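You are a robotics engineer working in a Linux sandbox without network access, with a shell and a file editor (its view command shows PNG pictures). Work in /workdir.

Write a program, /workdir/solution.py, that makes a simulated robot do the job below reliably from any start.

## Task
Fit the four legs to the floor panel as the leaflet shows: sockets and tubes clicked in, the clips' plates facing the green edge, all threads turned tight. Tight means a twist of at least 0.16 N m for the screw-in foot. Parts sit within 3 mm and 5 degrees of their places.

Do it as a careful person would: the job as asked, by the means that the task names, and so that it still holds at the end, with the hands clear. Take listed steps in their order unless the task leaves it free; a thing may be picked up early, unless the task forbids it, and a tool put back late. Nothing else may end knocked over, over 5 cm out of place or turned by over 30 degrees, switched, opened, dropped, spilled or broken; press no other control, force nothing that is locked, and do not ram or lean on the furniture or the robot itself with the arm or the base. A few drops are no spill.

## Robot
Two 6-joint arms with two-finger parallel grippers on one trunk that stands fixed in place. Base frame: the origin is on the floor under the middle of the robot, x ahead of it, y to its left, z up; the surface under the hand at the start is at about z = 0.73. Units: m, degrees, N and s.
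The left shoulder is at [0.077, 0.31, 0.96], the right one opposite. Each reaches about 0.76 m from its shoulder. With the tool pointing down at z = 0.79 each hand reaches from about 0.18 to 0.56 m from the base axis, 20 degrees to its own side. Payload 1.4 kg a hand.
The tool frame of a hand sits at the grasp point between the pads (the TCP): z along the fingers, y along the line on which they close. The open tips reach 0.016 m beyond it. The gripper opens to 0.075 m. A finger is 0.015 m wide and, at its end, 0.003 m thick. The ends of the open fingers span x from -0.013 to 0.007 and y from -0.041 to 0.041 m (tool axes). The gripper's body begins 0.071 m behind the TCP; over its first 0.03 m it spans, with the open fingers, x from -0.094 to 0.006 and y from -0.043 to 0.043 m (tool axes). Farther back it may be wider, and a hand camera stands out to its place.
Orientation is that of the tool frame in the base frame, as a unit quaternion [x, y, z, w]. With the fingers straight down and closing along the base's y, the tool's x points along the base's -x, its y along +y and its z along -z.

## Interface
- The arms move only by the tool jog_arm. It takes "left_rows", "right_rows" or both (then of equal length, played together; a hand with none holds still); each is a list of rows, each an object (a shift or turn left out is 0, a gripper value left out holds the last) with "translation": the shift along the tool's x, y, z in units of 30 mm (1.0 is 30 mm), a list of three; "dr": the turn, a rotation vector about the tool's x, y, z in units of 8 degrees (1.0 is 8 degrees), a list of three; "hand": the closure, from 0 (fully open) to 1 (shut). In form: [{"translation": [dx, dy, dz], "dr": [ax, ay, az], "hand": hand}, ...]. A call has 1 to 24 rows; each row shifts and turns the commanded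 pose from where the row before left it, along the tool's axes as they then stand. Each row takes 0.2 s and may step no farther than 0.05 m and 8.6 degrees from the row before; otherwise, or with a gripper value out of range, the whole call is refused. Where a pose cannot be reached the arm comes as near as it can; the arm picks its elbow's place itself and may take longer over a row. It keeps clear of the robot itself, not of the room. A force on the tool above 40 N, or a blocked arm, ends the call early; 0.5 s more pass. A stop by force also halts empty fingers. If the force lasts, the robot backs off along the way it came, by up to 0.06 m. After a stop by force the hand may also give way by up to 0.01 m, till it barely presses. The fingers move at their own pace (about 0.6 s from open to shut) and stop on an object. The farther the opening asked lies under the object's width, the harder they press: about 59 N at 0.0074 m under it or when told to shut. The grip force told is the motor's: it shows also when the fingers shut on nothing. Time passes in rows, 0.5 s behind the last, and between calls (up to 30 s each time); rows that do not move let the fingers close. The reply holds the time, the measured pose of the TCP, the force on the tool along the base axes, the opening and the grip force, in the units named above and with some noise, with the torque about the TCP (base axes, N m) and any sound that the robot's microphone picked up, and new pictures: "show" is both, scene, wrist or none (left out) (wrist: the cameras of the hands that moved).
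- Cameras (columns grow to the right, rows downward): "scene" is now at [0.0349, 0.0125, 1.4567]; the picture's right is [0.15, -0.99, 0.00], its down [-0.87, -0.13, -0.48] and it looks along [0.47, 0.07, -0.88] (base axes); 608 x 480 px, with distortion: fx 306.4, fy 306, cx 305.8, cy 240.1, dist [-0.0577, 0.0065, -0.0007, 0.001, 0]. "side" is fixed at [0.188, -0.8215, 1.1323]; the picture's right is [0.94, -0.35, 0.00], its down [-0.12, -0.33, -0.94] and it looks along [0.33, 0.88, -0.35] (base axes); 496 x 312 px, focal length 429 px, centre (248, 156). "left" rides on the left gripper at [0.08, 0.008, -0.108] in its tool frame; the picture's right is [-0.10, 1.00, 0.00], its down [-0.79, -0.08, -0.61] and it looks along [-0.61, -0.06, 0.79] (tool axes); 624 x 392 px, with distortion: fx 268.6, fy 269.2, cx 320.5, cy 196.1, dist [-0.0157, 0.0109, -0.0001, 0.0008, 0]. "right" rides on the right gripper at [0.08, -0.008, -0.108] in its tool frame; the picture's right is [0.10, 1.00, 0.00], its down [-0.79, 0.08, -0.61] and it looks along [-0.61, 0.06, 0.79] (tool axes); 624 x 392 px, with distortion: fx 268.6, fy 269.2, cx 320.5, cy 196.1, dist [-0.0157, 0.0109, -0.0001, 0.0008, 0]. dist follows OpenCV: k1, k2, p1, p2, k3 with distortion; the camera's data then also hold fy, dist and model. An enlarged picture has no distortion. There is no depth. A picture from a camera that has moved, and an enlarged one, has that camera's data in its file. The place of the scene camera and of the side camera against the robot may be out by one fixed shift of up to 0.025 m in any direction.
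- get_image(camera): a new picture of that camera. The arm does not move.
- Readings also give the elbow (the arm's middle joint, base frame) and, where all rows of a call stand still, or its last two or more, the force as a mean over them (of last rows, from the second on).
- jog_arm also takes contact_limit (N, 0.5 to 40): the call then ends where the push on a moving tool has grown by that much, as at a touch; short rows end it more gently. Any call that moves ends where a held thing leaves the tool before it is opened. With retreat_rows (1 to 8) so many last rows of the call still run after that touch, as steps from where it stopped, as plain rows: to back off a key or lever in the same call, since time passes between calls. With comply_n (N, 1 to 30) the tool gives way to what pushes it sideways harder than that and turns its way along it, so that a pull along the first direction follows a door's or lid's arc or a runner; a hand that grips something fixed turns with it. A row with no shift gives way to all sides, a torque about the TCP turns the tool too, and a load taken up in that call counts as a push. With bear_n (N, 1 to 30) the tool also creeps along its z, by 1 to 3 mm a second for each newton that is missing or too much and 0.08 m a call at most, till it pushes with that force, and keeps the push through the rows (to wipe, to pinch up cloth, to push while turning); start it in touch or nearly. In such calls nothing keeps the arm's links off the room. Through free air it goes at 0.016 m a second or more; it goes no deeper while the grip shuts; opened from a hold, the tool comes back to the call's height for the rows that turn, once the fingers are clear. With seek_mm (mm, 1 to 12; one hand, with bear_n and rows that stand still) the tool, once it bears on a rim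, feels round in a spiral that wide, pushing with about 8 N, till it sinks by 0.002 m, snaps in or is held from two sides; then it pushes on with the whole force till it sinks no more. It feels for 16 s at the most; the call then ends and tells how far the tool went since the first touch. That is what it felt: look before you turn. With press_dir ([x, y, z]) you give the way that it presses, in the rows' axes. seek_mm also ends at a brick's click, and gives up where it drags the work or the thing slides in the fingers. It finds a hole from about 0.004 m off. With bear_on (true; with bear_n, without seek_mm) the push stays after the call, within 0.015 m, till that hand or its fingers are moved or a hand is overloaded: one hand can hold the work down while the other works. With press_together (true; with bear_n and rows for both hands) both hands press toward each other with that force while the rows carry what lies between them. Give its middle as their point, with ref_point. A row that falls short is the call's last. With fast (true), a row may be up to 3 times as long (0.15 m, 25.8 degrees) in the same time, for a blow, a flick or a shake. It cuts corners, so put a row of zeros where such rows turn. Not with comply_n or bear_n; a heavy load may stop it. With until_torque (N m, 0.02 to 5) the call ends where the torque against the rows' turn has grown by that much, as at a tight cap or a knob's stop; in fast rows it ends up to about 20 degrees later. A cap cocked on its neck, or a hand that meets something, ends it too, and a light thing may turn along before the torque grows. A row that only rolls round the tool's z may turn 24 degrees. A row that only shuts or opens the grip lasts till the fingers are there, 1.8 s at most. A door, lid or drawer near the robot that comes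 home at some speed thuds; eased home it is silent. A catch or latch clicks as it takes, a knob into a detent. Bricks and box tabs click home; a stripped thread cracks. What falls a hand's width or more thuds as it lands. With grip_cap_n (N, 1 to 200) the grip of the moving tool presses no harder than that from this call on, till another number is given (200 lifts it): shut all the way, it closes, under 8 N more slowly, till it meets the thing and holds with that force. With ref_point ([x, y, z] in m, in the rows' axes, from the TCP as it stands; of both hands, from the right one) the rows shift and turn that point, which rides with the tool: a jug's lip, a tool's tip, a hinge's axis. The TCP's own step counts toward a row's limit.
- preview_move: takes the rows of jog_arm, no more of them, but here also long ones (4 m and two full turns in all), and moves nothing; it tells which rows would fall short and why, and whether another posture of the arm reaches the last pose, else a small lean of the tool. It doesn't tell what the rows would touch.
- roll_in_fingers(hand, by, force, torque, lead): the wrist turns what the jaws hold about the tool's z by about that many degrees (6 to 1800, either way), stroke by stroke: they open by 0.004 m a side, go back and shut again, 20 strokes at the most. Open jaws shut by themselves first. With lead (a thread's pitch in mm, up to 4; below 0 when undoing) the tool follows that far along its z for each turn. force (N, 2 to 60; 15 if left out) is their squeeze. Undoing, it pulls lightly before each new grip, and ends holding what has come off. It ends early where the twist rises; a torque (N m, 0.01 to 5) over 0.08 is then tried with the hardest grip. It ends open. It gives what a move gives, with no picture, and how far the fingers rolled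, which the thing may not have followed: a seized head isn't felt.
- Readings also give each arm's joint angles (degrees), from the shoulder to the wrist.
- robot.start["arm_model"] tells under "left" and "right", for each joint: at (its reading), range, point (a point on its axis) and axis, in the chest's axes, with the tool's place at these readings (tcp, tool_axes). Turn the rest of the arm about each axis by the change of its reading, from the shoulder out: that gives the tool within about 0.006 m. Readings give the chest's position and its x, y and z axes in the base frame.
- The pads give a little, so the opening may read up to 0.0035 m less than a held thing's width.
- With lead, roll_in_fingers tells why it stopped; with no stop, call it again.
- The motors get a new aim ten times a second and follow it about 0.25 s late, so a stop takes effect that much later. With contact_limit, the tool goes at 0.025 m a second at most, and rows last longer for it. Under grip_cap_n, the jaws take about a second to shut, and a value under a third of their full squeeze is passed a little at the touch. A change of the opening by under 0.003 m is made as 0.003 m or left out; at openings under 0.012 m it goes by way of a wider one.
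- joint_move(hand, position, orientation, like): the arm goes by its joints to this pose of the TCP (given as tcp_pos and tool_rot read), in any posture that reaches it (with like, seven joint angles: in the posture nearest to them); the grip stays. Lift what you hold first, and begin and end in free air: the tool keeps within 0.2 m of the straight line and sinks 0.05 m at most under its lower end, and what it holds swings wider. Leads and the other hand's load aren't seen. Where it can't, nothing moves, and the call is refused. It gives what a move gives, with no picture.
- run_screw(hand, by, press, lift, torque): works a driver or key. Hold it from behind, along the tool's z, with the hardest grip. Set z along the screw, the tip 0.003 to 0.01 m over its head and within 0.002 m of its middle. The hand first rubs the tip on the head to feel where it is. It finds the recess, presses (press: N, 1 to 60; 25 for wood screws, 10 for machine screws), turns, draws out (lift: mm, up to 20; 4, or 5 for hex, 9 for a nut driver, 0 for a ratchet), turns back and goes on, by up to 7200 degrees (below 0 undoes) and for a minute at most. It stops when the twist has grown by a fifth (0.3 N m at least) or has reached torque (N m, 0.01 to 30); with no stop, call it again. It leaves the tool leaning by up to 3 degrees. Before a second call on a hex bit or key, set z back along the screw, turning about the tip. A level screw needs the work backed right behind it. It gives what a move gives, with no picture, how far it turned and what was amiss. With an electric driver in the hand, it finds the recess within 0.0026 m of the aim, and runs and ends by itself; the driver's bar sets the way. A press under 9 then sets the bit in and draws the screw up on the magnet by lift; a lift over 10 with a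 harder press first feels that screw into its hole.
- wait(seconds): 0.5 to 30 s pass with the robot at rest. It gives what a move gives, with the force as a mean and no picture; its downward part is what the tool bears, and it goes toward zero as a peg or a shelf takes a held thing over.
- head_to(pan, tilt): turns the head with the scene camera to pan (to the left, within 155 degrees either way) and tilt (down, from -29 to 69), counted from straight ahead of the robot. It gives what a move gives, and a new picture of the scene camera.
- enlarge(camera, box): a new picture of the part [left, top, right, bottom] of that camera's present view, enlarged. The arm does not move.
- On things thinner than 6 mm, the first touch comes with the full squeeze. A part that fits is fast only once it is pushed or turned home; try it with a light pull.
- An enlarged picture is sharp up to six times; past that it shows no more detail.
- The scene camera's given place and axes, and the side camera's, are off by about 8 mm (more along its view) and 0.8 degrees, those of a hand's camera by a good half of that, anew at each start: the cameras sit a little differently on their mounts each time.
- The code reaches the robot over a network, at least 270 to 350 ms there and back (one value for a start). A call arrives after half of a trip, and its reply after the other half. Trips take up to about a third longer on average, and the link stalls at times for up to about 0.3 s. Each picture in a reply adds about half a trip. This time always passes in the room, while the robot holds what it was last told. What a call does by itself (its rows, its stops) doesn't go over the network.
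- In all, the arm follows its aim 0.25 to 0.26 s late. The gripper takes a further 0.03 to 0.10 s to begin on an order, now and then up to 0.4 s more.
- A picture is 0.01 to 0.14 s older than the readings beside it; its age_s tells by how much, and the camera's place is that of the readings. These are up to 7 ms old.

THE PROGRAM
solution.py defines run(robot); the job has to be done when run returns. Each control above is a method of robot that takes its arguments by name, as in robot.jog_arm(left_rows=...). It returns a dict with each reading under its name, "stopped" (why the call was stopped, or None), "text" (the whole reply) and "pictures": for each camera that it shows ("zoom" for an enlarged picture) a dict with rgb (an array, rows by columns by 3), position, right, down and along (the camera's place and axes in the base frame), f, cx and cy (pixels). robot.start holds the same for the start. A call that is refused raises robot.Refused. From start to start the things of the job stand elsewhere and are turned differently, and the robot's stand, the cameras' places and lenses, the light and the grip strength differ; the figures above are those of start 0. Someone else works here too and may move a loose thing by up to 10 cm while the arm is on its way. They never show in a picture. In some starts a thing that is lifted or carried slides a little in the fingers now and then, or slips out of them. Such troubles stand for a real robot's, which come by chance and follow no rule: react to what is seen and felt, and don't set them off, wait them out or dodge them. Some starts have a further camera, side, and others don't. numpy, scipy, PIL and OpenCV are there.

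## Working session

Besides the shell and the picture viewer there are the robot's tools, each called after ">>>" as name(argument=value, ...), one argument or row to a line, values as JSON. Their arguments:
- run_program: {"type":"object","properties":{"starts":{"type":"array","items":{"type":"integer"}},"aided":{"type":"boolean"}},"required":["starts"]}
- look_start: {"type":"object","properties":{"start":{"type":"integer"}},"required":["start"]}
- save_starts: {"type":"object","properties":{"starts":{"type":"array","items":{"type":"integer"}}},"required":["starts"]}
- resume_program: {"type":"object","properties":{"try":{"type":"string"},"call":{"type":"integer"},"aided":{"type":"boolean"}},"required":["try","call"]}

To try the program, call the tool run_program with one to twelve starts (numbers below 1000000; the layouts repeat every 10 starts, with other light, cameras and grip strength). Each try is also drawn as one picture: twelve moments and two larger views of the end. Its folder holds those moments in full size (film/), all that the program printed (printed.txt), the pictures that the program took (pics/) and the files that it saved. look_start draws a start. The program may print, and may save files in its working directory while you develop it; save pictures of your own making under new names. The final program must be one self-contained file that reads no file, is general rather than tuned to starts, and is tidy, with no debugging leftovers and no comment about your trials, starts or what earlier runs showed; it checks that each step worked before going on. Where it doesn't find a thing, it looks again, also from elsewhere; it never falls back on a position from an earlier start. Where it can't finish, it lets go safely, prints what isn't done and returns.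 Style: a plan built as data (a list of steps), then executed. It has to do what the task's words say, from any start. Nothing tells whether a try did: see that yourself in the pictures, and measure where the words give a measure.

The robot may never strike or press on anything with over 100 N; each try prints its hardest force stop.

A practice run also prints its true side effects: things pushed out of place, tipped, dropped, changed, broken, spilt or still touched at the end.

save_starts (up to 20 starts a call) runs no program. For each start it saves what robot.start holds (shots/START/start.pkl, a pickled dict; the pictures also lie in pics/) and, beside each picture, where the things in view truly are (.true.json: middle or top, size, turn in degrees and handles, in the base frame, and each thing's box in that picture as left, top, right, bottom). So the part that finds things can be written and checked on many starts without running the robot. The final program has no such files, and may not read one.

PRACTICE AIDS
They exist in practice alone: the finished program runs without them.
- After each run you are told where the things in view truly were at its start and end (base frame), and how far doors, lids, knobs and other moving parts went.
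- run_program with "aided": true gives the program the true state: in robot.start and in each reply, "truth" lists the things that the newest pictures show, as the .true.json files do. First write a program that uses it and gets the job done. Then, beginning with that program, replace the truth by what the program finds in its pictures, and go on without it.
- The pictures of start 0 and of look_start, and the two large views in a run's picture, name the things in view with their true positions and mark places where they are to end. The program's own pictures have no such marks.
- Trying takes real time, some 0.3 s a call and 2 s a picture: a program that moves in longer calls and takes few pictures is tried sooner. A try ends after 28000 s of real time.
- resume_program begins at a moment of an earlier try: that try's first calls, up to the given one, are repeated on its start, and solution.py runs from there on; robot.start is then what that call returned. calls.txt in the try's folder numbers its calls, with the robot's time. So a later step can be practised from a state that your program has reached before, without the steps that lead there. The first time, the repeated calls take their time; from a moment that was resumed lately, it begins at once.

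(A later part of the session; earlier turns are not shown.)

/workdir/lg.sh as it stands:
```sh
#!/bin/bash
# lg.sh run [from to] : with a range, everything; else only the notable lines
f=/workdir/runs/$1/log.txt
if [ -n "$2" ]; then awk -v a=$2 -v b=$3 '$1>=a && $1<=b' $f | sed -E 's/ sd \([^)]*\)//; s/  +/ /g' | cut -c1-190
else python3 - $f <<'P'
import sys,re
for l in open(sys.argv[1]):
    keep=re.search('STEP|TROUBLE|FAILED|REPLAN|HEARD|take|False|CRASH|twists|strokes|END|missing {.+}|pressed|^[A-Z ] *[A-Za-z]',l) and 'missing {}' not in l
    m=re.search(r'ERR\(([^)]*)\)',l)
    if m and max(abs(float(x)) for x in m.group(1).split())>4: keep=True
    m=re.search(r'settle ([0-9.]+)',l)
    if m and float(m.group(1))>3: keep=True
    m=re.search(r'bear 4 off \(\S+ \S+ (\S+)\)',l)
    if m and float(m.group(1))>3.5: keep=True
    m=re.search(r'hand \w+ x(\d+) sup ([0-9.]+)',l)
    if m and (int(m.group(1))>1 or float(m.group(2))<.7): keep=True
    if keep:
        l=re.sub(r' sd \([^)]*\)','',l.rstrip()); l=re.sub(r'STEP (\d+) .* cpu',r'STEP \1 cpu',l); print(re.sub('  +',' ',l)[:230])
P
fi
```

>>> run_program(
  starts=[90,91,93,94,95,96,97,99],
  aided=true,
)

```text
start 90: the program ran to its end; ended at 1932 s after 909 calls; force stops 0; side effects: none; picture: runs/035_start90/film.png
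truly, at the start (base frame, m): plinth clip middle [0.548, 0.525, 0.748], turned -30.0 degrees; plinth clip middle [0.54, 0.411, 0.748], turned 80.0 degrees; leg socket middle [0.313, 0.47, 0.758], turned 45.0 degrees; leg tube middle [0.311, -0.254, 0.755], turned 59.0 degrees; screw-in foot middle [0.607, -0.288, 0.758], turned 6.0 degrees; leg socket middle [0.443, 0.547, 0.757], turned 16.0 degrees; leg tube middle [0.47, -0.36, 0.753], turned -77.0 degrees; screw-in foot middle [0.481, -0.151, 0.76], turned 19.0 degrees; leg socket middle [0.552, 0.335, 0.757], turned 29.0 degrees; leg tube middle [0.474, -0.223, 0.786], turned 79.0 degrees; screw-in foot middle [0.615, -0.158, 0.758], turned -42.0 degrees; leg socket middle [0.424, 0.312, 0.758], turned -166.0 degrees; leg tube middle [0.311, -0.006, 0.755], turned 15.0 degrees; screw-in foot middle [0.292, -0.107, 0.758], turned -24.0 degrees; leg kit board middle [0.475, 0.11, 0.747], turned -90.0 degrees; unit floor panel middle [0.476, 0.11, 0.748], turned -90.0 degrees
truly, at the end (base frame, m): plinth clip middle [0.397, 0.018, 0.792], turned -93.0 degrees; plinth clip middle [0.408, 0.218, 0.792], turned -92.0 degrees; leg socket middle [0.414, 0.217, 0.765], turned 39.0 degrees; leg tube middle [0.405, 0.017, 0.809], turned 141.0 degrees; screw-in foot middle [0.405, 0.017, 0.854], turned 44.0 degrees; leg socket middle [0.564, 0.211, 0.765], turned -32.0 degrees; leg tube middle [0.414, 0.217, 0.809], turned -78.0 degrees; screw-in foot middle [0.564, 0.211, 0.854], turned 24.0 degrees; leg socket middle [0.405, 0.017, 0.765], turned -18.0 degrees; leg tube middle [0.555, 0.011, 0.809], turned 121.0 degrees; screw-in foot middle [0.414, 0.217, 0.854], turned 0.0 degrees; leg socket middle [0.555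, 0.011, 0.765], turned 162.0 degrees; leg tube middle [0.564, 0.211, 0.809], turned -112.0 degrees; screw-in foot middle [0.555, 0.011, 0.854], turned 13.0 degrees
truly, parts that move: way bar (green end pushed in: it drives in; red: o slides from -5 (shut) to 5 (open) mm: 5 at the start, 5 to 5 on the way, 5 at the end; electric cross screwdriver shaft turns from 0 (shut) to 360 (open) degrees: -0 at the start, -0 to -0 on the way, -0 at the end
All four legs are fitted.
calls 909 time 1926 cpu 59

start 91: the program ran to its end; ended at 2126 s after 1034 calls; force stops 0; side effects: none; picture: runs/035_start91/film.png
truly, at the start (base frame, m): plinth clip middle [0.593, 0.348, 0.748], turned -61.0 degrees; plinth clip middle [0.528, 0.166, 0.748], turned 126.0 degrees; leg socket middle [0.509, 0.372, 0.757], turned 93.0 degrees; leg tube middle [0.39, -0.434, 0.755], turned 163.0 degrees; screw-in foot middle [0.321, -0.413, 0.758], turned 86.0 degrees; leg socket middle [0.361, 0.158, 0.758], turned -83.0 degrees; leg tube middle [0.485, -0.256, 0.755], turned 168.0 degrees; screw-in foot middle [0.432, -0.334, 0.758], turned -159.0 degrees; leg socket middle [0.298, 0.312, 0.757], turned 123.0 degrees; leg tube middle [0.581, -0.481, 0.755], turned 86.0 degrees; screw-in foot middle [0.463, -0.473, 0.759], turned -44.0 degrees; leg socket middle [0.344, 0.393, 0.757], turned -177.0 degrees; leg tube middle [0.643, -0.368, 0.755], turned 44.0 degrees; screw-in foot middle [0.633, -0.277, 0.758], turned 147.0 degrees; leg kit board middle [0.475, -0.04, 0.747], turned -90.0 degrees; unit floor panel middle [0.476, -0.04, 0.748], turned -90.0 degrees
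truly, at the end (base frame, m): plinth clip middle [0.406, 0.058, 0.792], turned -89.0 degrees; plinth clip middle [0.404, -0.141, 0.792], turned -90.0 degrees; leg socket middle [0.563, 0.058, 0.765], turned 58.0 degrees; leg tube middle [0.411, -0.141, 0.809], turned -149.0 degrees; screw-in foot middle [0.411, -0.141, 0.854], turned 136.0 degrees; leg socket middle [0.561, -0.142, 0.765], turned -49.0 degrees; leg tube middle [0.563, 0.058, 0.809], turned -115.0 degrees; screw-in foot middle [0.413, 0.059, 0.854], turned -121.0 degrees; leg socket middle [0.413, 0.059, 0.765], turned 83.0 degrees; leg tube middle [0.561, -0.142, 0.809], turned 143.0 degrees; screw-in foot middle [0.561, -0.142, 0.854], turned 45.0 degrees; leg socket middle [0.411, -0.141, 0.765], turned 99.0 degrees; leg tube middle [0.413, 0.059, 0.809], turned -169.0 degrees; screw-in foot middle [0.563, 0.058, 0.854], turned 176.0 degrees
truly, parts that move: way bar (green end pushed in: it drives in; red: o slides from -5 (shut) to 5 (open) mm: 5 at the start, 5 to 5 on the way, 5 at the end; electric cross screwdriver shaft turns from 0 (shut) to 360 (open) degrees: -0 at the start, -0 to -0 on the way, -0 at the end
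While trying to click in the tube of leg 1: the right arm stopped: stopped in row 5 (right hand): the held thing left the tool; the commanded pose is now the measured one.
While trying to click in the tube of leg 2: the hand has no room for that grasp.
All four legs are fitted.
calls 1034 time 2121 cpu 71

start 93: the program ran to its end; ended at 1777 s after 846 calls; force stops 0; side effects: none; picture: runs/035_start93/film.png
truly, at the start (base frame, m): plinth clip middle [0.577, 0.494, 0.748], turned 9.0 degrees; plinth clip middle [0.391, 0.532, 0.748], turned 134.0 degrees; leg socket middle [0.334, 0.458, 0.758], turned -2.0 degrees; leg tube middle [0.299, -0.101, 0.755], turned -32.0 degrees; screw-in foot middle [0.621, -0.29, 0.758], turned 72.0 degrees; leg socket middle [0.38, 0.36, 0.76], turned -90.0 degrees; leg tube middle [0.399, -0.336, 0.755], turned 49.0 degrees; screw-in foot middle [0.47, -0.105, 0.758], turned -43.0 degrees; leg socket middle [0.47, 0.45, 0.76], turned -90.0 degrees; leg tube middle [0.295, 0.038, 0.755], turned -54.0 degrees; screw-in foot middle [0.402, -0.274, 0.758], turned -171.0 degrees; leg socket middle [0.462, 0.307, 0.758], turned -69.0 degrees; leg tube middle [0.594, -0.159, 0.755], turned 154.0 degrees; screw-in foot middle [0.322, -0.269, 0.758], turned 93.0 degrees; leg kit board middle [0.475, 0.11, 0.747], turned -90.0 degrees; unit floor panel middle [0.476, 0.11, 0.748], turned -90.0 degrees
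truly, at the end (base frame, m): plinth clip middle [0.405, 0.21, 0.792], turned -89.0 degrees; plinth clip middle [0.403, 0.011, 0.792], turned -92.0 degrees; leg socket middle [0.411, 0.211, 0.765], turned -43.0 degrees; leg tube middle [0.41, 0.011, 0.809], turned -77.0 degrees; screw-in foot middle [0.411, 0.211, 0.854], turned 126.0 degrees; leg socket middle [0.561, 0.21, 0.765], turned -109.0 degrees; leg tube middle [0.56, 0.01, 0.809], turned 140.0 degrees; screw-in foot middle [0.56, 0.01, 0.854], turned -40.0 degrees; leg socket middle [0.41, 0.011, 0.765], turned -155.0 degrees; leg tube middle [0.561, 0.21, 0.809], turned 126.0 degrees; screw-in foot middle [0.41, 0.011, 0.854], turned -136.0 degrees; leg socket middle [0.56, 0.01, 0.765], turned -41.0 degrees; leg tube middle [0.411, 0.211, 0.809], turned -174.0 degrees; screw-in foot middle [0.561, 0.21, 0.854], turned 149.0 degrees
truly, parts that move: way bar (green end pushed in: it drives in; red: o slides from -5 (shut) to 5 (open) mm: 5 at the start, 5 to 5 on the way, 5 at the end
All four legs are fitted.
calls 846 time 1773 cpu 44

start 94: the program ran to its end; ended at 1870 s after 918 calls; force stops 0; side effects: none; picture: runs/035_start94/film.png
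truly, at the start (base frame, m): plinth clip middle [0.579, 0.376, 0.748], turned -3.0 degrees; plinth clip middle [0.609, 0.092, 0.748], turned -115.0 degrees; leg socket middle [0.28, 0.289, 0.758], turned 148.0 degrees; leg tube middle [0.439, -0.163, 0.786], turned -69.0 degrees; screw-in foot middle [0.564, -0.216, 0.758], turned 175.0 degrees; leg socket middle [0.504, 0.279, 0.757], turned -49.0 degrees; leg tube middle [0.439, -0.229, 0.755], turned -177.0 degrees; screw-in foot middle [0.301, -0.326, 0.758], turned -169.0 degrees; leg socket middle [0.386, 0.253, 0.758], turned -159.0 degrees; leg tube middle [0.541, -0.152, 0.755], turned 160.0 degrees; screw-in foot middle [0.244, -0.101, 0.758], turned -155.0 degrees; leg socket middle [0.386, 0.496, 0.757], turned -66.0 degrees; leg tube middle [0.604, -0.025, 0.755], turned -155.0 degrees; screw-in foot middle [0.49, -0.447, 0.749], turned 24.0 degrees
truly, at the end (base frame, m): plinth clip middle [0.355, -0.039, 0.792], turned -91.0 degrees; plinth clip middle [0.356, 0.161, 0.792], turned -90.0 degrees; leg socket middle [0.363, 0.162, 0.765], turned 96.0 degrees; leg tube middle [0.511, -0.04, 0.809], turned -65.0 degrees; screw-in foot middle [0.511, -0.04, 0.854], turned -171.0 degrees; leg socket middle [0.361, -0.038, 0.765], turned -89.0 degrees; leg tube middle [0.363, 0.162, 0.809], turned -133.0 degrees; screw-in foot middle [0.361, -0.038, 0.854], turned -121.0 degrees; leg socket middle [0.511, -0.04, 0.765], turned -124.0 degrees; leg tube middle [0.361, -0.038, 0.809], turned -42.0 degrees; screw-in foot middle [0.513, 0.16, 0.854], turned -66.0 degrees; leg socket middle [0.513, 0.16, 0.765], turned -116.0 degrees; leg tube middle [0.513, 0.16, 0.809], turned -156.0 degrees; screw-in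 foot middle [0.363, 0.162, 0.854], turned 25.0 degrees
truly, parts that move: way bar (green end pushed in: it drives in; red: o slides from -5 (shut) to 5 (open) mm: 5 at the start, 5 to 5 on the way, 5 at the end; electric cross screwdriver shaft turns from 0 (shut) to 360 (open) degrees: -0 at the start, -0 to -0 on the way, -0 at the end
All four legs are fitted.
calls 918 time 1866 cpu 59

start 95: the program ran to its end; ended at 1969 s after 906 calls; force stops 0; side effects: none; picture: runs/035_start95/film.png
truly, at the start (base frame, m): plinth clip middle [0.558, 0.422, 0.748], turned 162.0 degrees; plinth clip middle [0.421, 0.437, 0.748], turned -14.0 degrees; leg socket middle [0.279, 0.412, 0.758], turned -158.0 degrees; leg tube middle [0.239, -0.27, 0.755], turned -15.0 degrees; screw-in foot middle [0.598, -0.291, 0.758], turned 82.0 degrees; leg socket middle [0.542, 0.232, 0.757], turned 115.0 degrees; leg tube middle [0.447, -0.441, 0.755], turned 54.0 degrees; screw-in foot middle [0.351, -0.348, 0.757], turned 26.0 degrees; leg socket middle [0.251, 0.292, 0.757], turned -128.0 degrees; leg tube middle [0.559, -0.416, 0.755], turned 56.0 degrees; screw-in foot middle [0.263, -0.346, 0.758], turned -158.0 degrees; leg socket middle [0.466, 0.213, 0.758], turned 179.0 degrees; leg tube middle [0.438, -0.205, 0.755], turned -173.0 degrees; screw-in foot middle [0.38, -0.442, 0.758], turned -14.0 degrees; leg kit board middle [0.425, 0.01, 0.747], turned -90.0 degrees; unit floor panel middle [0.426, 0.01, 0.748], turned -90.0 degrees
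truly, at the end (base frame, m): plinth clip middle [0.353, -0.09, 0.792], turned -92.0 degrees; plinth clip middle [0.356, 0.11, 0.792], turned -92.0 degrees; leg socket middle [0.36, -0.091, 0.765], turned 61.0 degrees; leg tube middle [0.513, 0.107, 0.809], turned 155.0 degrees; screw-in foot middle [0.513, 0.107, 0.854], turned 116.0 degrees; leg socket middle [0.513, 0.107, 0.765], turned 99.0 degrees; leg tube middle [0.363, 0.109, 0.809], turned 95.0 degrees; screw-in foot middle [0.363, 0.109, 0.854], turned -37.0 degrees; leg socket middle [0.363, 0.109, 0.765], turned -154.0 degrees; leg tube middle [0.36, -0.091, 0.809], turned 69.0 degrees; screw-in foot middle [0.36, -0.091, 0.854], turned -113.0 degrees; leg socket middle [0.51, -0.093, 0.765], turned 150.0 degrees; leg tube middle [0.51, -0.093, 0.809], turned -121.0 degrees; screw-in foot middle [0.51, -0.093, 0.854], turned 20.0 degrees
truly, parts that move: way bar (green end pushed in: it drives in; red: o slides from -5 (shut) to 5 (open) mm: 5 at the start, 5 to 5 on the way, 5 at the end; electric cross screwdriver shaft turns from 0 (shut) to 360 (open) degrees: -0 at the start, -0 to -0 on the way, -0 at the end
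All four legs are fitted.
calls 906 time 1964 cpu 55

start 96: the program ran to its end; ended at 1956 s after 928 calls; force stops 0; side effects: none; picture: runs/035_start96/film.png
truly, at the start (base frame, m): plinth clip middle [0.546, 0.524, 0.748], turned 63.0 degrees; plinth clip middle [0.661, 0.188, 0.748], turned -61.0 degrees; leg socket middle [0.289, 0.23, 0.757], turned -93.0 degrees; leg tube middle [0.596, -0.166, 0.755], turned -70.0 degrees; screw-in foot middle [0.305, -0.273, 0.758], turned -63.0 degrees; leg socket middle [0.296, 0.339, 0.757], turned 8.0 degrees; leg tube middle [0.381, -0.323, 0.755], turned 107.0 degrees; screw-in foot middle [0.488, -0.223, 0.757], turned -51.0 degrees; leg socket middle [0.379, 0.539, 0.757], turned -111.0 degrees; leg tube middle [0.636, -0.27, 0.755], turned -32.0 degrees; screw-in foot middle [0.576, -0.366, 0.75], turned -173.0 degrees; leg socket middle [0.63, 0.475, 0.757], turned 22.0 degrees; leg tube middle [0.299, -0.103, 0.755], turned 8.0 degrees; screw-in foot middle [0.455, -0.425, 0.749], turned 14.0 degrees; leg kit board middle [0.475, 0.11, 0.747], turned -90.0 degrees; unit floor panel middle [0.476, 0.11, 0.748], turned -90.0 degrees
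truly, at the end (base frame, m): plinth clip middle [0.406, 0.213, 0.792], turned -92.0 degrees; plinth clip middle [0.402, 0.013, 0.792], turned -92.0 degrees; leg socket middle [0.409, 0.012, 0.765], turned -99.0 degrees; leg tube middle [0.409, 0.012, 0.809], turned -87.0 degrees; screw-in foot middle [0.559, 0.009, 0.854], turned -23.0 degrees; leg socket middle [0.564, 0.209, 0.765], turned -53.0 degrees; leg tube middle [0.564, 0.209, 0.809], turned -41.0 degrees; screw-in foot middle [0.409, 0.012, 0.854], turned -158.0 degrees; leg socket middle [0.559, 0.009, 0.765], turned 172.0 degrees; leg tube middle [0.414, 0.212, 0.809], turned -132.0 degrees; screw-in foot middle [0.564, 0.209, 0.854], turned -47.0 degrees; leg socket middle [0.414, 0.212, 0.765], turned -45.0 degrees; leg tube middle [0.559, 0.009, 0.809], turned -170.0 degrees; screw-in foot middle [0.414, 0.212, 0.854], turned 15.0 degrees
truly, parts that move: way bar (green end pushed in: it drives in; red: o slides from -5 (shut) to 5 (open) mm: 5 at the start, 5 to 5 on the way, 5 at the end; electric cross screwdriver shaft turns from 0 (shut) to 360 (open) degrees: -0 at the start, -0 to -0 on the way, -0 at the end
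All four legs are fitted.
calls 928 time 1950 cpu 78

start 97: the program ran to its end; ended at 2097 s after 1024 calls; force stops 0; side effects: none; picture: runs/035_start97/film.png
truly, at the start (base frame, m): plinth clip middle [0.568, 0.32, 0.748], turned -86.0 degrees; plinth clip middle [0.658, 0.146, 0.748], turned -27.0 degrees; leg socket middle [0.317, 0.218, 0.758], turned -122.0 degrees; leg tube middle [0.634, -0.482, 0.755], turned -13.0 degrees; screw-in foot middle [0.564, -0.534, 0.758], turned 8.0 degrees; leg socket middle [0.299, 0.309, 0.757], turned 167.0 degrees; leg tube middle [0.354, -0.451, 0.755], turned -160.0 degrees; screw-in foot middle [0.31, -0.306, 0.758], turned 108.0 degrees; leg socket middle [0.548, 0.167, 0.757], turned -18.0 degrees; leg tube middle [0.428, -0.534, 0.755], turned -52.0 degrees; screw-in foot middle [0.607, -0.336, 0.758], turned -65.0 degrees; leg socket middle [0.448, 0.34, 0.757], turned -21.0 degrees; leg tube middle [0.478, -0.416, 0.786], turned 105.0 degrees; screw-in foot middle [0.308, -0.388, 0.758], turned -16.0 degrees
truly, at the end (base frame, m): plinth clip middle [0.403, -0.188, 0.792], turned -89.0 degrees; plinth clip middle [0.401, 0.012, 0.792], turned -90.0 degrees; leg socket middle [0.559, -0.186, 0.765], turned -176.0 degrees; leg tube middle [0.407, 0.012, 0.809], turned 174.0 degrees; screw-in foot middle [0.557, 0.014, 0.854], turned 64.0 degrees; leg socket middle [0.407, 0.012, 0.765], turned 127.0 degrees; leg tube middle [0.557, 0.014, 0.809], turned -104.0 degrees; screw-in foot middle [0.409, -0.188, 0.854], turned 127.0 degrees; leg socket middle [0.409, -0.188, 0.765], turned -77.0 degrees; leg tube middle [0.409, -0.188, 0.809], turned -131.0 degrees; screw-in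 foot middle [0.407, 0.012, 0.854], turned -19.0 degrees; leg socket middle [0.557, 0.014, 0.765], turned -60.0 degrees; leg tube middle [0.559, -0.186, 0.809], turned 136.0 degrees; screw-in foot middle [0.559, -0.186, 0.854], turned 45.0 degrees
truly, parts that move: way bar (green end pushed in: it drives in; red: o slides from -5 (shut) to 5 (open) mm: 5 at the start, 5 to 5 on the way, 5 at the end; electric cross screwdriver shaft turns from 0 (shut) to 360 (open) degrees: -0 at the start, -0 to -0 on the way, -0 at the end
All four legs are fitted.
calls 1024 time 2091 cpu 53

start 99: the program ran to its end; ended at 2022 s after 974 calls; force stops 0; side effects: none; picture: runs/035_start99/film.png
truly, at the start (base frame, m): plinth clip middle [0.565, 0.453, 0.748], turned -68.0 degrees; plinth clip middle [0.249, 0.315, 0.748], turned 130.0 degrees; leg socket middle [0.269, 0.455, 0.758], turned -153.0 degrees; leg tube middle [0.542, -0.264, 0.755], turned 176.0 degrees; screw-in foot middle [0.277, -0.242, 0.758], turned 6.0 degrees; leg socket middle [0.572, 0.35, 0.757], turned 121.0 degrees; leg tube middle [0.505, -0.367, 0.752], turned -73.0 degrees; screw-in foot middle [0.367, -0.349, 0.758], turned -162.0 degrees; leg socket middle [0.419, 0.513, 0.757], turned -173.0 degrees; leg tube middle [0.554, -0.186, 0.755], turned -138.0 degrees; screw-in foot middle [0.598, -0.107, 0.758], turned -12.0 degrees; leg socket middle [0.473, 0.427, 0.758], turned 17.0 degrees; leg tube middle [0.238, -0.03, 0.755], turned -40.0 degrees; screw-in foot middle [0.422, -0.214, 0.758], turned -5.0 degrees; cross screwdriver middle [0.68, -0.201, 0.831], turned -90.0 degrees; electric cross screwdriver middle [0.679, -0.118, 0.889], turned -90.0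 degrees
truly, at the end (base frame, m): plinth clip middle [0.356, 0.21, 0.792], turned -95.0 degrees; plinth clip middle [0.352, 0.01, 0.792], turned -90.0 degrees; leg socket middle [0.357, 0.01, 0.765], turned -122.0 degrees; leg tube middle [0.507, 0.007, 0.809], turned -68.0 degrees; screw-in foot middle [0.512, 0.207, 0.854], turned 64.0 degrees; leg socket middle [0.362, 0.21, 0.765], turned 101.0 degrees; leg tube middle [0.512, 0.207, 0.809], turned -146.0 degrees; screw-in foot middle [0.507, 0.007, 0.854], turned -119.0 degrees; leg socket middle [0.512, 0.207, 0.765], turned 136.0 degrees; leg tube middle [0.357, 0.01, 0.809], turned -98.0 degrees; screw-in foot middle [0.362, 0.21, 0.854], turned 48.0 degrees; leg socket middle [0.507, 0.007, 0.765], turned -26.0 degrees; leg tube middle [0.362, 0.21, 0.809], turned 109.0 degrees; screw-in foot middle [0.357, 0.01, 0.854], turned -6.0 degrees
truly, parts that move: way bar (green end pushed in: it drives in; red: o slides from -5 (shut) to 5 (open) mm: 5 at the start, 5 to 5 on the way, 5 at the end; electric cross screwdriver shaft turns from 0 (shut) to 360 (open) degrees: -0 at the start, -0 to -0 on the way, -0 at the end
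While trying to slide a clip onto leg 4, its plate toward the green edge: the clip is not on leg 4 as it should be.
While trying to slide a clip onto leg 4, its plate toward the green edge: the clip is not on leg 4 as it should be.
While trying to slide a clip onto leg 4, its plate toward the green edge: the fingers have not shut on the clip as they should.
All four legs are fitted.
calls 974 time 2018 cpu 66
```

```bash
cd /workdir && cat src/*.py > solution.py && python -m py_compile solution.py && cp solution.py data/solution_v5.py; grep -h NARROW runs/035_*/log.txt | head; awk '/park the hands/{f=1} f' runs/035_start99/log.txt | grep -E "take|shut|TURNED|TROUBLE|seated clip|sight" | sed -E 's/  +/ /g' | cut -c1-170; for s in 90 91 93 94 95 96 97; do echo "== $s"; grep -E "TURNED" runs/035_start$s/log.txt | sed -E 's/  +/ /g; s/ off.*//' | tr '\n' ';'; echo; done
```

```text
 853 1826   NARROW gap -2.8 54 -> 12
 868 1776   NARROW gap -0.2 55 -> 12
 846 1841   NARROW gap 6.3 55 -> 12
 879 1916   NARROW gap 1.8 55 -> 12
 865 1808   NARROW gap 6.6 54 -> 12
 949 1981   NARROW gap -3.3 55 -> 12
 836 1727 seated clip (-62.9 99.9) 0.58 (0.7 -0.1 0.3|0.1 -0.4 -179.3)
 836 1727 seated clip (-67.6 -100.0) 0.81 (-0.3 0.7 -2.7|1.9 -0.5 151.2)
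 836 1727 take clip (-61.3 -103.2 789.1) t1 left h12 lean -15
 840 1748 sight clip True x1 sup 0.76/96 o0.88 c0.39 slide 0.0 moved (-1.5 -0.2 1.7|0.7 0.1 0.5) ERR(-0.1 0.0 -1.2) tilt 1.9/0 yaw 150.3/150.0
 846 1758 shut w 0.003 off (-1.3 0.6 -0.6|-0.2 -0.3 0.0)
 847 1762 TURNED leg 3 w 3.0 151.7 -> 99.7 off (1.7 1.6 -1.6|-0.5 0.4 -0.3)
 850 1768 take clip (-66.8 -107.0 792.0) t0 right h14 lean 60
 856 1789 sight clip True x1 sup 0.95/94 o0.94 c0.87 slide 0.0 moved (0.8 0.7 0.3|-0.5 -0.3 -1.4) ERR(-0.7 -0.7 0.3) tilt 0.6/0 yaw 96.9/99.0
 861 1798 shut w 0.0397 off (-0.1 0.7 0.2|-0.1 -0.1 -0.1)
 862 1802 TURNED leg 3 w 39.7 98.3 -> 39.3 off (-2.7 0.1 1.3|0.0 -0.2 0.2)
 865 1808 take clip (-74.5 -104.6 792.0) t0 right h12 lean -15
 869 1819 sight clip True x1 sup 0.95/41 o0.95 c0.50 slide 0.0 moved (0.9 1.2 0.1|0.8 -0.8 2.8) ERR(-1.1 -0.8 0.1) tilt 1.2/0 yaw 40.7/40.0
 874 1828 shut w 0.003 off (-0.7 1.0 -0.8|-0.2 -0.0 -0.3)
 875 1831 TURNED leg 3 w 3.0 42.1 -> 0.0 off (-0.1 -1.2 0.2|-0.0 -0.1 -0.0)
 878 1836 take clip (-55.3 99.5 792.3) t0 left h12 lean -15
 884 1856 sight clip False x25 sup 0.45/92 o0.50 c0.27 slide 0.0 moved (-0.0 0.0 -0.0|0.0 0.0 0.0) ERR(4.2 -5.5 0.3) tilt 0.3/0 yaw 179.4/235.0
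 884 1856 TROUBLE Trouble('the clip is not on leg 4 as it should be') stand_off < take < take_on_leg < slide_on < f < execute
 898 1872 seated clip (-62.8 100.0) 0.59 (0.7 -0.1 0.2|0.3 -0.1 -179.4)
 898 1872 seated clip (-67.6 -100.0) 0.88 (0.6 0.2 0.6|0.3 1.0 1.1)
 898 1872 take clip (-54.7 99.8 792.3) t0 left h12 lean -15
 901 1890 sight clip False x25 sup 0.43/91 o0.49 c0.26 slide 0.0 moved (-0.0 0.0 -0.0|0.0 0.0 0.0) ERR(4.5 -5.2 0.3) tilt 0.2/0 yaw 179.2/235.0
 901 1890 TROUBLE Trouble('the clip is not on leg 4 as it should be') stand_off < take < take_on_leg < slide_on < f < execute
 915 1906 seated clip (-62.9 100.0) 0.55 (0.7 -0.1 0.5|0.0 -0.4 -179.2)
 915 1906 seated clip (-67.6 -100.0) 0.88 (0.6 0.2 0.7|0.3 0.9 1.1)
 915 1906 take clip (-54.7 99.9 792.5) t0 left h12 lean -15
 918 1923 sight clip True x25 sup 0.46/93 o0.54 c0.25 slide 0.0 moved (-0.5 -1.0 -1.0|-0.0 0.1 0.9) ERR(4.1 -6.1 -0.6) tilt 0.3/0 yaw -179.6/235.0
 923 1932 shut w 0.0 off (-0.8 0.1 -0.4|-0.1 -0.0 0.1)
 923 1932 TROUBLE Trouble('the fingers have not shut on the clip as they should') check_width < take < take_on_leg < slide_on < f < execute
 938 1949 seated clip (-63.0 100.0) 0.57 (-0.6 0.7 -1.6|-1.0 -1.0 -134.6)
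 938 1949 seated clip (-67.6 -99.9) 0.90 (0.5 0.2 0.5|0.3 1.1 1.0)
 938 1949 take clip (-58.1 106.1 790.3) t1 left h14 lean -32
 940 1962 sight clip True x1 sup 0.88/39 o0.88 c0.73 slide 0.0 moved (-1.4 -0.8 0.1|1.7 -3.1 0.1) ERR(-0.0 0.1 -1.5) tilt 2.7/0 yaw -135.8/224.0
 945 1970 shut w 0.0397 off (-0.9 -1.2 1.2|0.1 -0.3 0.5)
 946 1975 TURNED leg 4 w 39.7 -134.5 -> -63.4 off (1.2 -0.8 0.5|0.1 -0.1 0.5)
 949 1981 take clip (-65.7 106.6 792.0) t0 left h12 lean -15
 954 1993 sight clip True x1 sup 0.84/77 o0.84 c0.67 slide 0.0 moved (0.0 -0.9 1.2|-2.6 -1.0 0.5) ERR(0.1 0.7 1.2) tilt 2.8/0 yaw -64.2/-64.0
 959 2002 shut w 0.003 off (0.8 0.3 -0.2|-0.4 -0.0 0.2)
 960 2006 TURNED leg 4 w 3.0 -62.9 -> 0.0 off (0.1 -1.6 0.8|0.6 0.0 0.6)
 974 2018 seated clip (-63.0 100.0) 0.83 (1.0 -0.3 0.3|0.3 0.9 -2.8)
 974 2018 seated clip (-67.6 -99.9) 0.88 (0.5 0.2 0.5|0.2 1.1 1.1)
== 90
 837 1793 TURNED leg 3 w 3.0 -58.5 -> -0.0; 850 1821 TURNED leg 4 w 39.6 107.9 -> 39.9; 866 1860 TURNED leg 4 w 3.0 40.3 -> -0.0; 892 1910 TURNED leg 3 w 3.0 16.1 -> -0.0;
== 91
 982 2025 TURNED leg 3 w 3.2 43.3 -> 0.0; 995 2060 TURNED leg 4 w 39.9 -76.5 -> 0.0;1019 2105 TURNED leg 4 w 3.2 1.8 -> 0.0;
== 93
 815 1720 TURNED leg 3 w 39.5 103.3 -> 0.0; 831 1757 TURNED leg 4 w 3.0 12.2 -> 0.0;
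== 94
 850 1731 TURNED leg 3 w 39.8 -43.8 -> 0.0; 865 1771 TURNED leg 4 w 40.6 -128.5 -> -50.6; 879 1805 TURNED leg 4 w 2.9 -51.4 -> -0.0; 903 1848 TURNED leg 3 w 2.9 -4.2 -> 0.0;
== 95
 843 1835 TURNED leg 3 w 39.7 82.2 -> 39.3; 861 1872 TURNED leg 3 w 3.0 37.7 -> -0.0; 876 1911 TURNED leg 4 w 39.8 -100.4 -> -54.0; 892 1950 TURNED leg 4 w 3.0 -58.9 -> -0.0;
== 96
 882 1867 TURNED leg 3 w 40.0 -105.5 -> -19.7; 898 1907 TURNED leg 3 w 3.0 -21.5 -> -0.0; 911 1934 TURNED leg 4 w 3.0 59.5 -> -0.0;
== 97
 960 1962 TURNED leg 3 w 3.0 133.6 -> 90.5; 974 1995 TURNED leg 3 w 39.3 92.5 -> 0.0; 994 2043 TURNED leg 4 w 3.0 -174.1 -> -99.0;1007 2073 TURNED leg 4 w 39.3 -99.9 -> 0.0;
```

```bash
cd /workdir && ./lg.sh 035_start91 | awk '$1>=150 && $1<=380' | cut -c1-170
```

```text
 162 314 STEP 6 cpu 24 rss 301
 162 314 take tube (106.2 -441.8 755.2) t90 right h48 lean -60
 173 349 hand tube x2 sup 0.93/100 o0.97 c0.84 moved (0.2 0.3 -0.4|0.1 -0.3 0.1) w 0.0304 ERR(-2.2 -1.4 -0.5) tilt 1.5/2
 180 358 hand tube x2 sup 0.94/100 o0.97 c0.87 moved (0.2 -0.1 0.0|0.0 0.1 0.1) w 0.0304 ERR(0.7 -0.8 2.4) tilt 1.4/1
 194 384 pressed tube to 21 clicked True firmest 21
 197 389 STEP 7 cpu 26 rss 301
 197 389 take tube (9.3 -216.5 755.3) t90 right h62 lean 70
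 210 423 hand tube x2 sup 0.91/78 o0.89 c0.88 moved (-0.8 0.4 0.8|0.4 0.1 -1.2) w 0.0311 ERR(1.7 -3.2 1.6) tilt 1.2/1
 217 432 hand tube x2 sup 0.85/80 o0.82 c0.85 moved (-0.4 0.1 0.5|-0.1 -0.0 0.2) w 0.0311 ERR(-3.2 -2.1 1.8) tilt 0.9/3
 217 432 fix r FAILED x3 0.34/39 0.37/25 surprise (-9.3 4.6 -0.9|1.0 -0.8 0.7) panel (-9.1 -0.8) 1.7
 219 437 bear 4 off (3.1 5.1 19.8) turn 1.5 F [-7.5, -6.6, 10.1]
 222 442 hand tube x2 sup 0.85/79 o0.81 c0.88 moved (0.7 -0.2 -0.9|0.1 1.1 -0.3) w 0.0311 ERR(-4.0 -1.5 1.9) tilt 1.9/1
 228 450 hand tube x2 sup 0.91/80 o0.90 c0.88 moved (-0.5 0.1 0.6|-0.1 -0.5 0.4) w 0.0311 ERR(-4.5 0.4 -1.5) tilt 1.3/4
 228 450 fix r FAILED x3 0.33/37 0.50/22 surprise (-11.0 3.0 1.4|0.6 -1.5 1.7) panel (-8.4 -1.2) 3.1
 234 461 bear 4 off (0.8 0.9 18.0) turn 2.5 F [-6.8, -5.9, 10.0]
 237 465 hand tube x2 sup 0.91/78 o0.91 c0.84 moved (0.5 -0.1 -0.7|-0.0 0.4 0.1) w 0.0308 ERR(-5.7 0.4 -2.4) tilt 0.7/3
 237 465 fix r FAILED x3 0.21/22 0.38/19 surprise (-8.3 3.5 2.1|0.5 -2.2 -0.1) panel (-6.6 -1.1) 2.7
 244 475 hand tube x2 sup 0.89/78 o0.86 c0.88 moved (0.0 -0.0 0.0|0.0 0.1 -0.1) w 0.0308 ERR(-4.8 -0.5 -2.1) tilt 1.2/4
 244 475 fix r FAILED x3 0.08/22 0.48/19 surprise (-11.9 2.8 1.4|0.7 -2.1 -0.1) panel (-11.7 -1.1) 1.7
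 251 487 bear 4 off (0.9 1.2 16.9) turn 1.2 F [-6.9, -5.8, 12.0]
 254 492 hand tube x2 sup 0.82/78 o0.79 c0.84 moved (0.0 0.0 -0.1|0.0 0.2 -0.0) w 0.0308 ERR(-5.3 0.4 -0.8) tilt 1.4/2
 254 492 fix r FAILED x3 0.42/36 0.57/21 surprise (-16.5 4.2 0.4|0.6 -1.9 1.2) panel (-13.0 -1.3) 3.6
 261 501 hand tube x2 sup 0.84/78 o0.81 c0.84 moved (-0.0 -0.1 0.1|-0.1 -0.1 0.2) w 0.0308 ERR(-5.0 -0.6 -2.0) tilt 1.6/5
 261 501 fix r FAILED x3 0.00/21 0.50/20 surprise (-11.0 1.7 1.6|1.1 -2.3 0.7) panel (-10.6 -1.0) 1.7
 267 512 bear 4 off (0.3 0.6 17.3) turn 1.5 F [-3.9, -2.6, 11.0]
 270 516 hand tube x2 sup 0.86/79 o0.83 c0.88 moved (0.0 0.1 -0.1|0.0 0.1 -0.1) w 0.0308 ERR(-2.6 -2.7 0.1) tilt 1.5/2
 270 516 fix r FAILED x3 0.38/38 0.46/22 surprise (-18.7 5.7 0.0|0.8 -1.6 2.3) panel (-12.6 -1.5) 3.4
 277 526 hand tube x2 sup 0.90/78 o0.89 c0.84 moved (-0.6 -0.0 0.7|-0.1 -0.4 0.3) w 0.0308 ERR(-2.8 -1.1 0.5) tilt 1.3/4
 277 526 fix r FAILED x3 0.24/32 0.54/24 surprise (-15.4 4.5 0.1|0.9 -1.7 2.5) panel (-10.8 -1.4) 3.4
 283 536 bear 4 off (0.9 1.7 17.8) turn 2.4 F [-4.0, -3.3, 10.3]
 286 541 hand tube x2 sup 0.86/79 o0.84 c0.84 moved (0.6 -0.1 -0.8|0.1 0.5 -0.2) w 0.0308 ERR(-3.1 -2.4 0.2) tilt 1.3/2
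 286 541 fix r FAILED x3 0.45/38 0.48/21 surprise (-18.1 7.2 0.4|0.4 -1.7 1.0) panel (-11.8 -1.5) 3.7
 292 549 hand tube x2 sup 0.90/78 o0.89 c0.84 moved (-0.1 0.0 0.2|-0.0 0.0 0.1) w 0.0308 ERR(-3.7 -1.9 -0.7) tilt 0.5/3
 292 549 fix r FAILED x3 0.41/35 0.28/23 surprise (-14.6 4.0 1.2|0.9 -1.5 1.8) panel (-12.5 -1.3) 2.4
 294 554 bear 4 off (0.3 1.9 17.7) turn 2.6 F [-5.9, -1.6, 9.9]
 297 558 hand tube x2 sup 0.93/78 o0.93 c0.84 moved (-0.1 0.0 -0.0|-0.1 0.1 0.3) w 0.0308 ERR(-3.7 -1.7 -1.5) tilt 0.8/4
 297 558 fix r FAILED x3 0.00/2 0.33/1 surprise (10.4 -4.4 -2.1|1.0 -1.2 0.2) panel (-7.6 -0.5) 2.6
 302 567 settle 3.3 in 4 q3 57
 304 568 hand tube x2 sup 0.84/79 o0.81 c0.85 moved (-0.1 -0.1 0.0|0.1 0.2 -0.2) w 0.0308 ERR(-4.3 -2.2 -1.6) tilt 1.1/4
 304 568 fix r FAILED x3 0.17/27 0.52/21 surprise (-14.4 5.5 1.5|0.5 -1.6 0.3) panel (-12.5 -1.3) 2.8
 309 577 bear 4 off (0.5 0.9 17.0) turn 1.2 F [-4.5, -2.4, 10.4]
 312 582 hand tube x2 sup 0.94/79 o0.93 c0.88 moved (0.0 0.0 -0.0|-0.1 -0.0 0.5) w 0.0308 ERR(-4.0 0.4 -0.3) tilt 0.6/2
 312 582 fix r FAILED x3 0.20/23 0.43/19 surprise (-12.2 2.6 -0.1|0.6 -2.1 0.2) panel (-10.5 -1.1) 2.2
 318 590 hand tube x2 sup 0.89/79 o0.88 c0.85 moved (0.1 -0.0 -0.1|0.2 0.3 -0.5) w 0.0308 ERR(-5.4 -0.1 -1.6) tilt 0.7/4
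 318 590 fix r FAILED x3 0.14/26 0.45/20 surprise (-16.3 3.5 1.8|0.7 -1.6 0.5) panel (-13.8 -1.2) 2.5
 322 598 bear 4 off (1.5 1.4 17.1) turn 1.2 F [-3.6, -1.7, 11.6]
 323 600 TROUBLE Trouble('the hand has no room for that grasp') best < hover < insert < carry_out < bring < click_in < f < execute
 327 605 hand tube x2 sup 0.93/78 o0.91 c0.88 moved (-0.2 0.1 0.0|-0.1 -0.3 0.3) w 0.0308 ERR(-2.8 0.7 0.2) tilt 0.5/2
 329 611 hand tube x2 sup 0.85/79 o0.81 c0.88 moved (0.2 -0.2 -0.3|-0.1 -0.5 0.2) w 0.0308 ERR(-1.4 2.5 3.1) tilt 1.9/2
 349 638 STEP 7 cpu 38 rss 311
 349 638 take tube (-90.2 290.5 800.3) t0 left h77 lean 30
 358 666 hand tube x2 sup 0.95/112 o0.94 c0.91 moved (-0.1 -0.3 -0.4|-0.4 -0.1 0.2) w 0.0311 ERR(1.2 -0.2 1.0) tilt 0.4/0
 363 673 hand tube x2 sup 0.91/112 o0.93 c0.85 moved (-0.1 -0.0 0.0|-0.0 0.1 0.0) w 0.0311 ERR(0.3 0.5 0.5) tilt 0.4/0
 369 684 pressed tube to 18 clicked True firmest 43
 372 690 STEP 8 cpu 39 rss 311
 372 690 take tube (-73.2 -392.2 755.1) t90 right h48 lean 70
```

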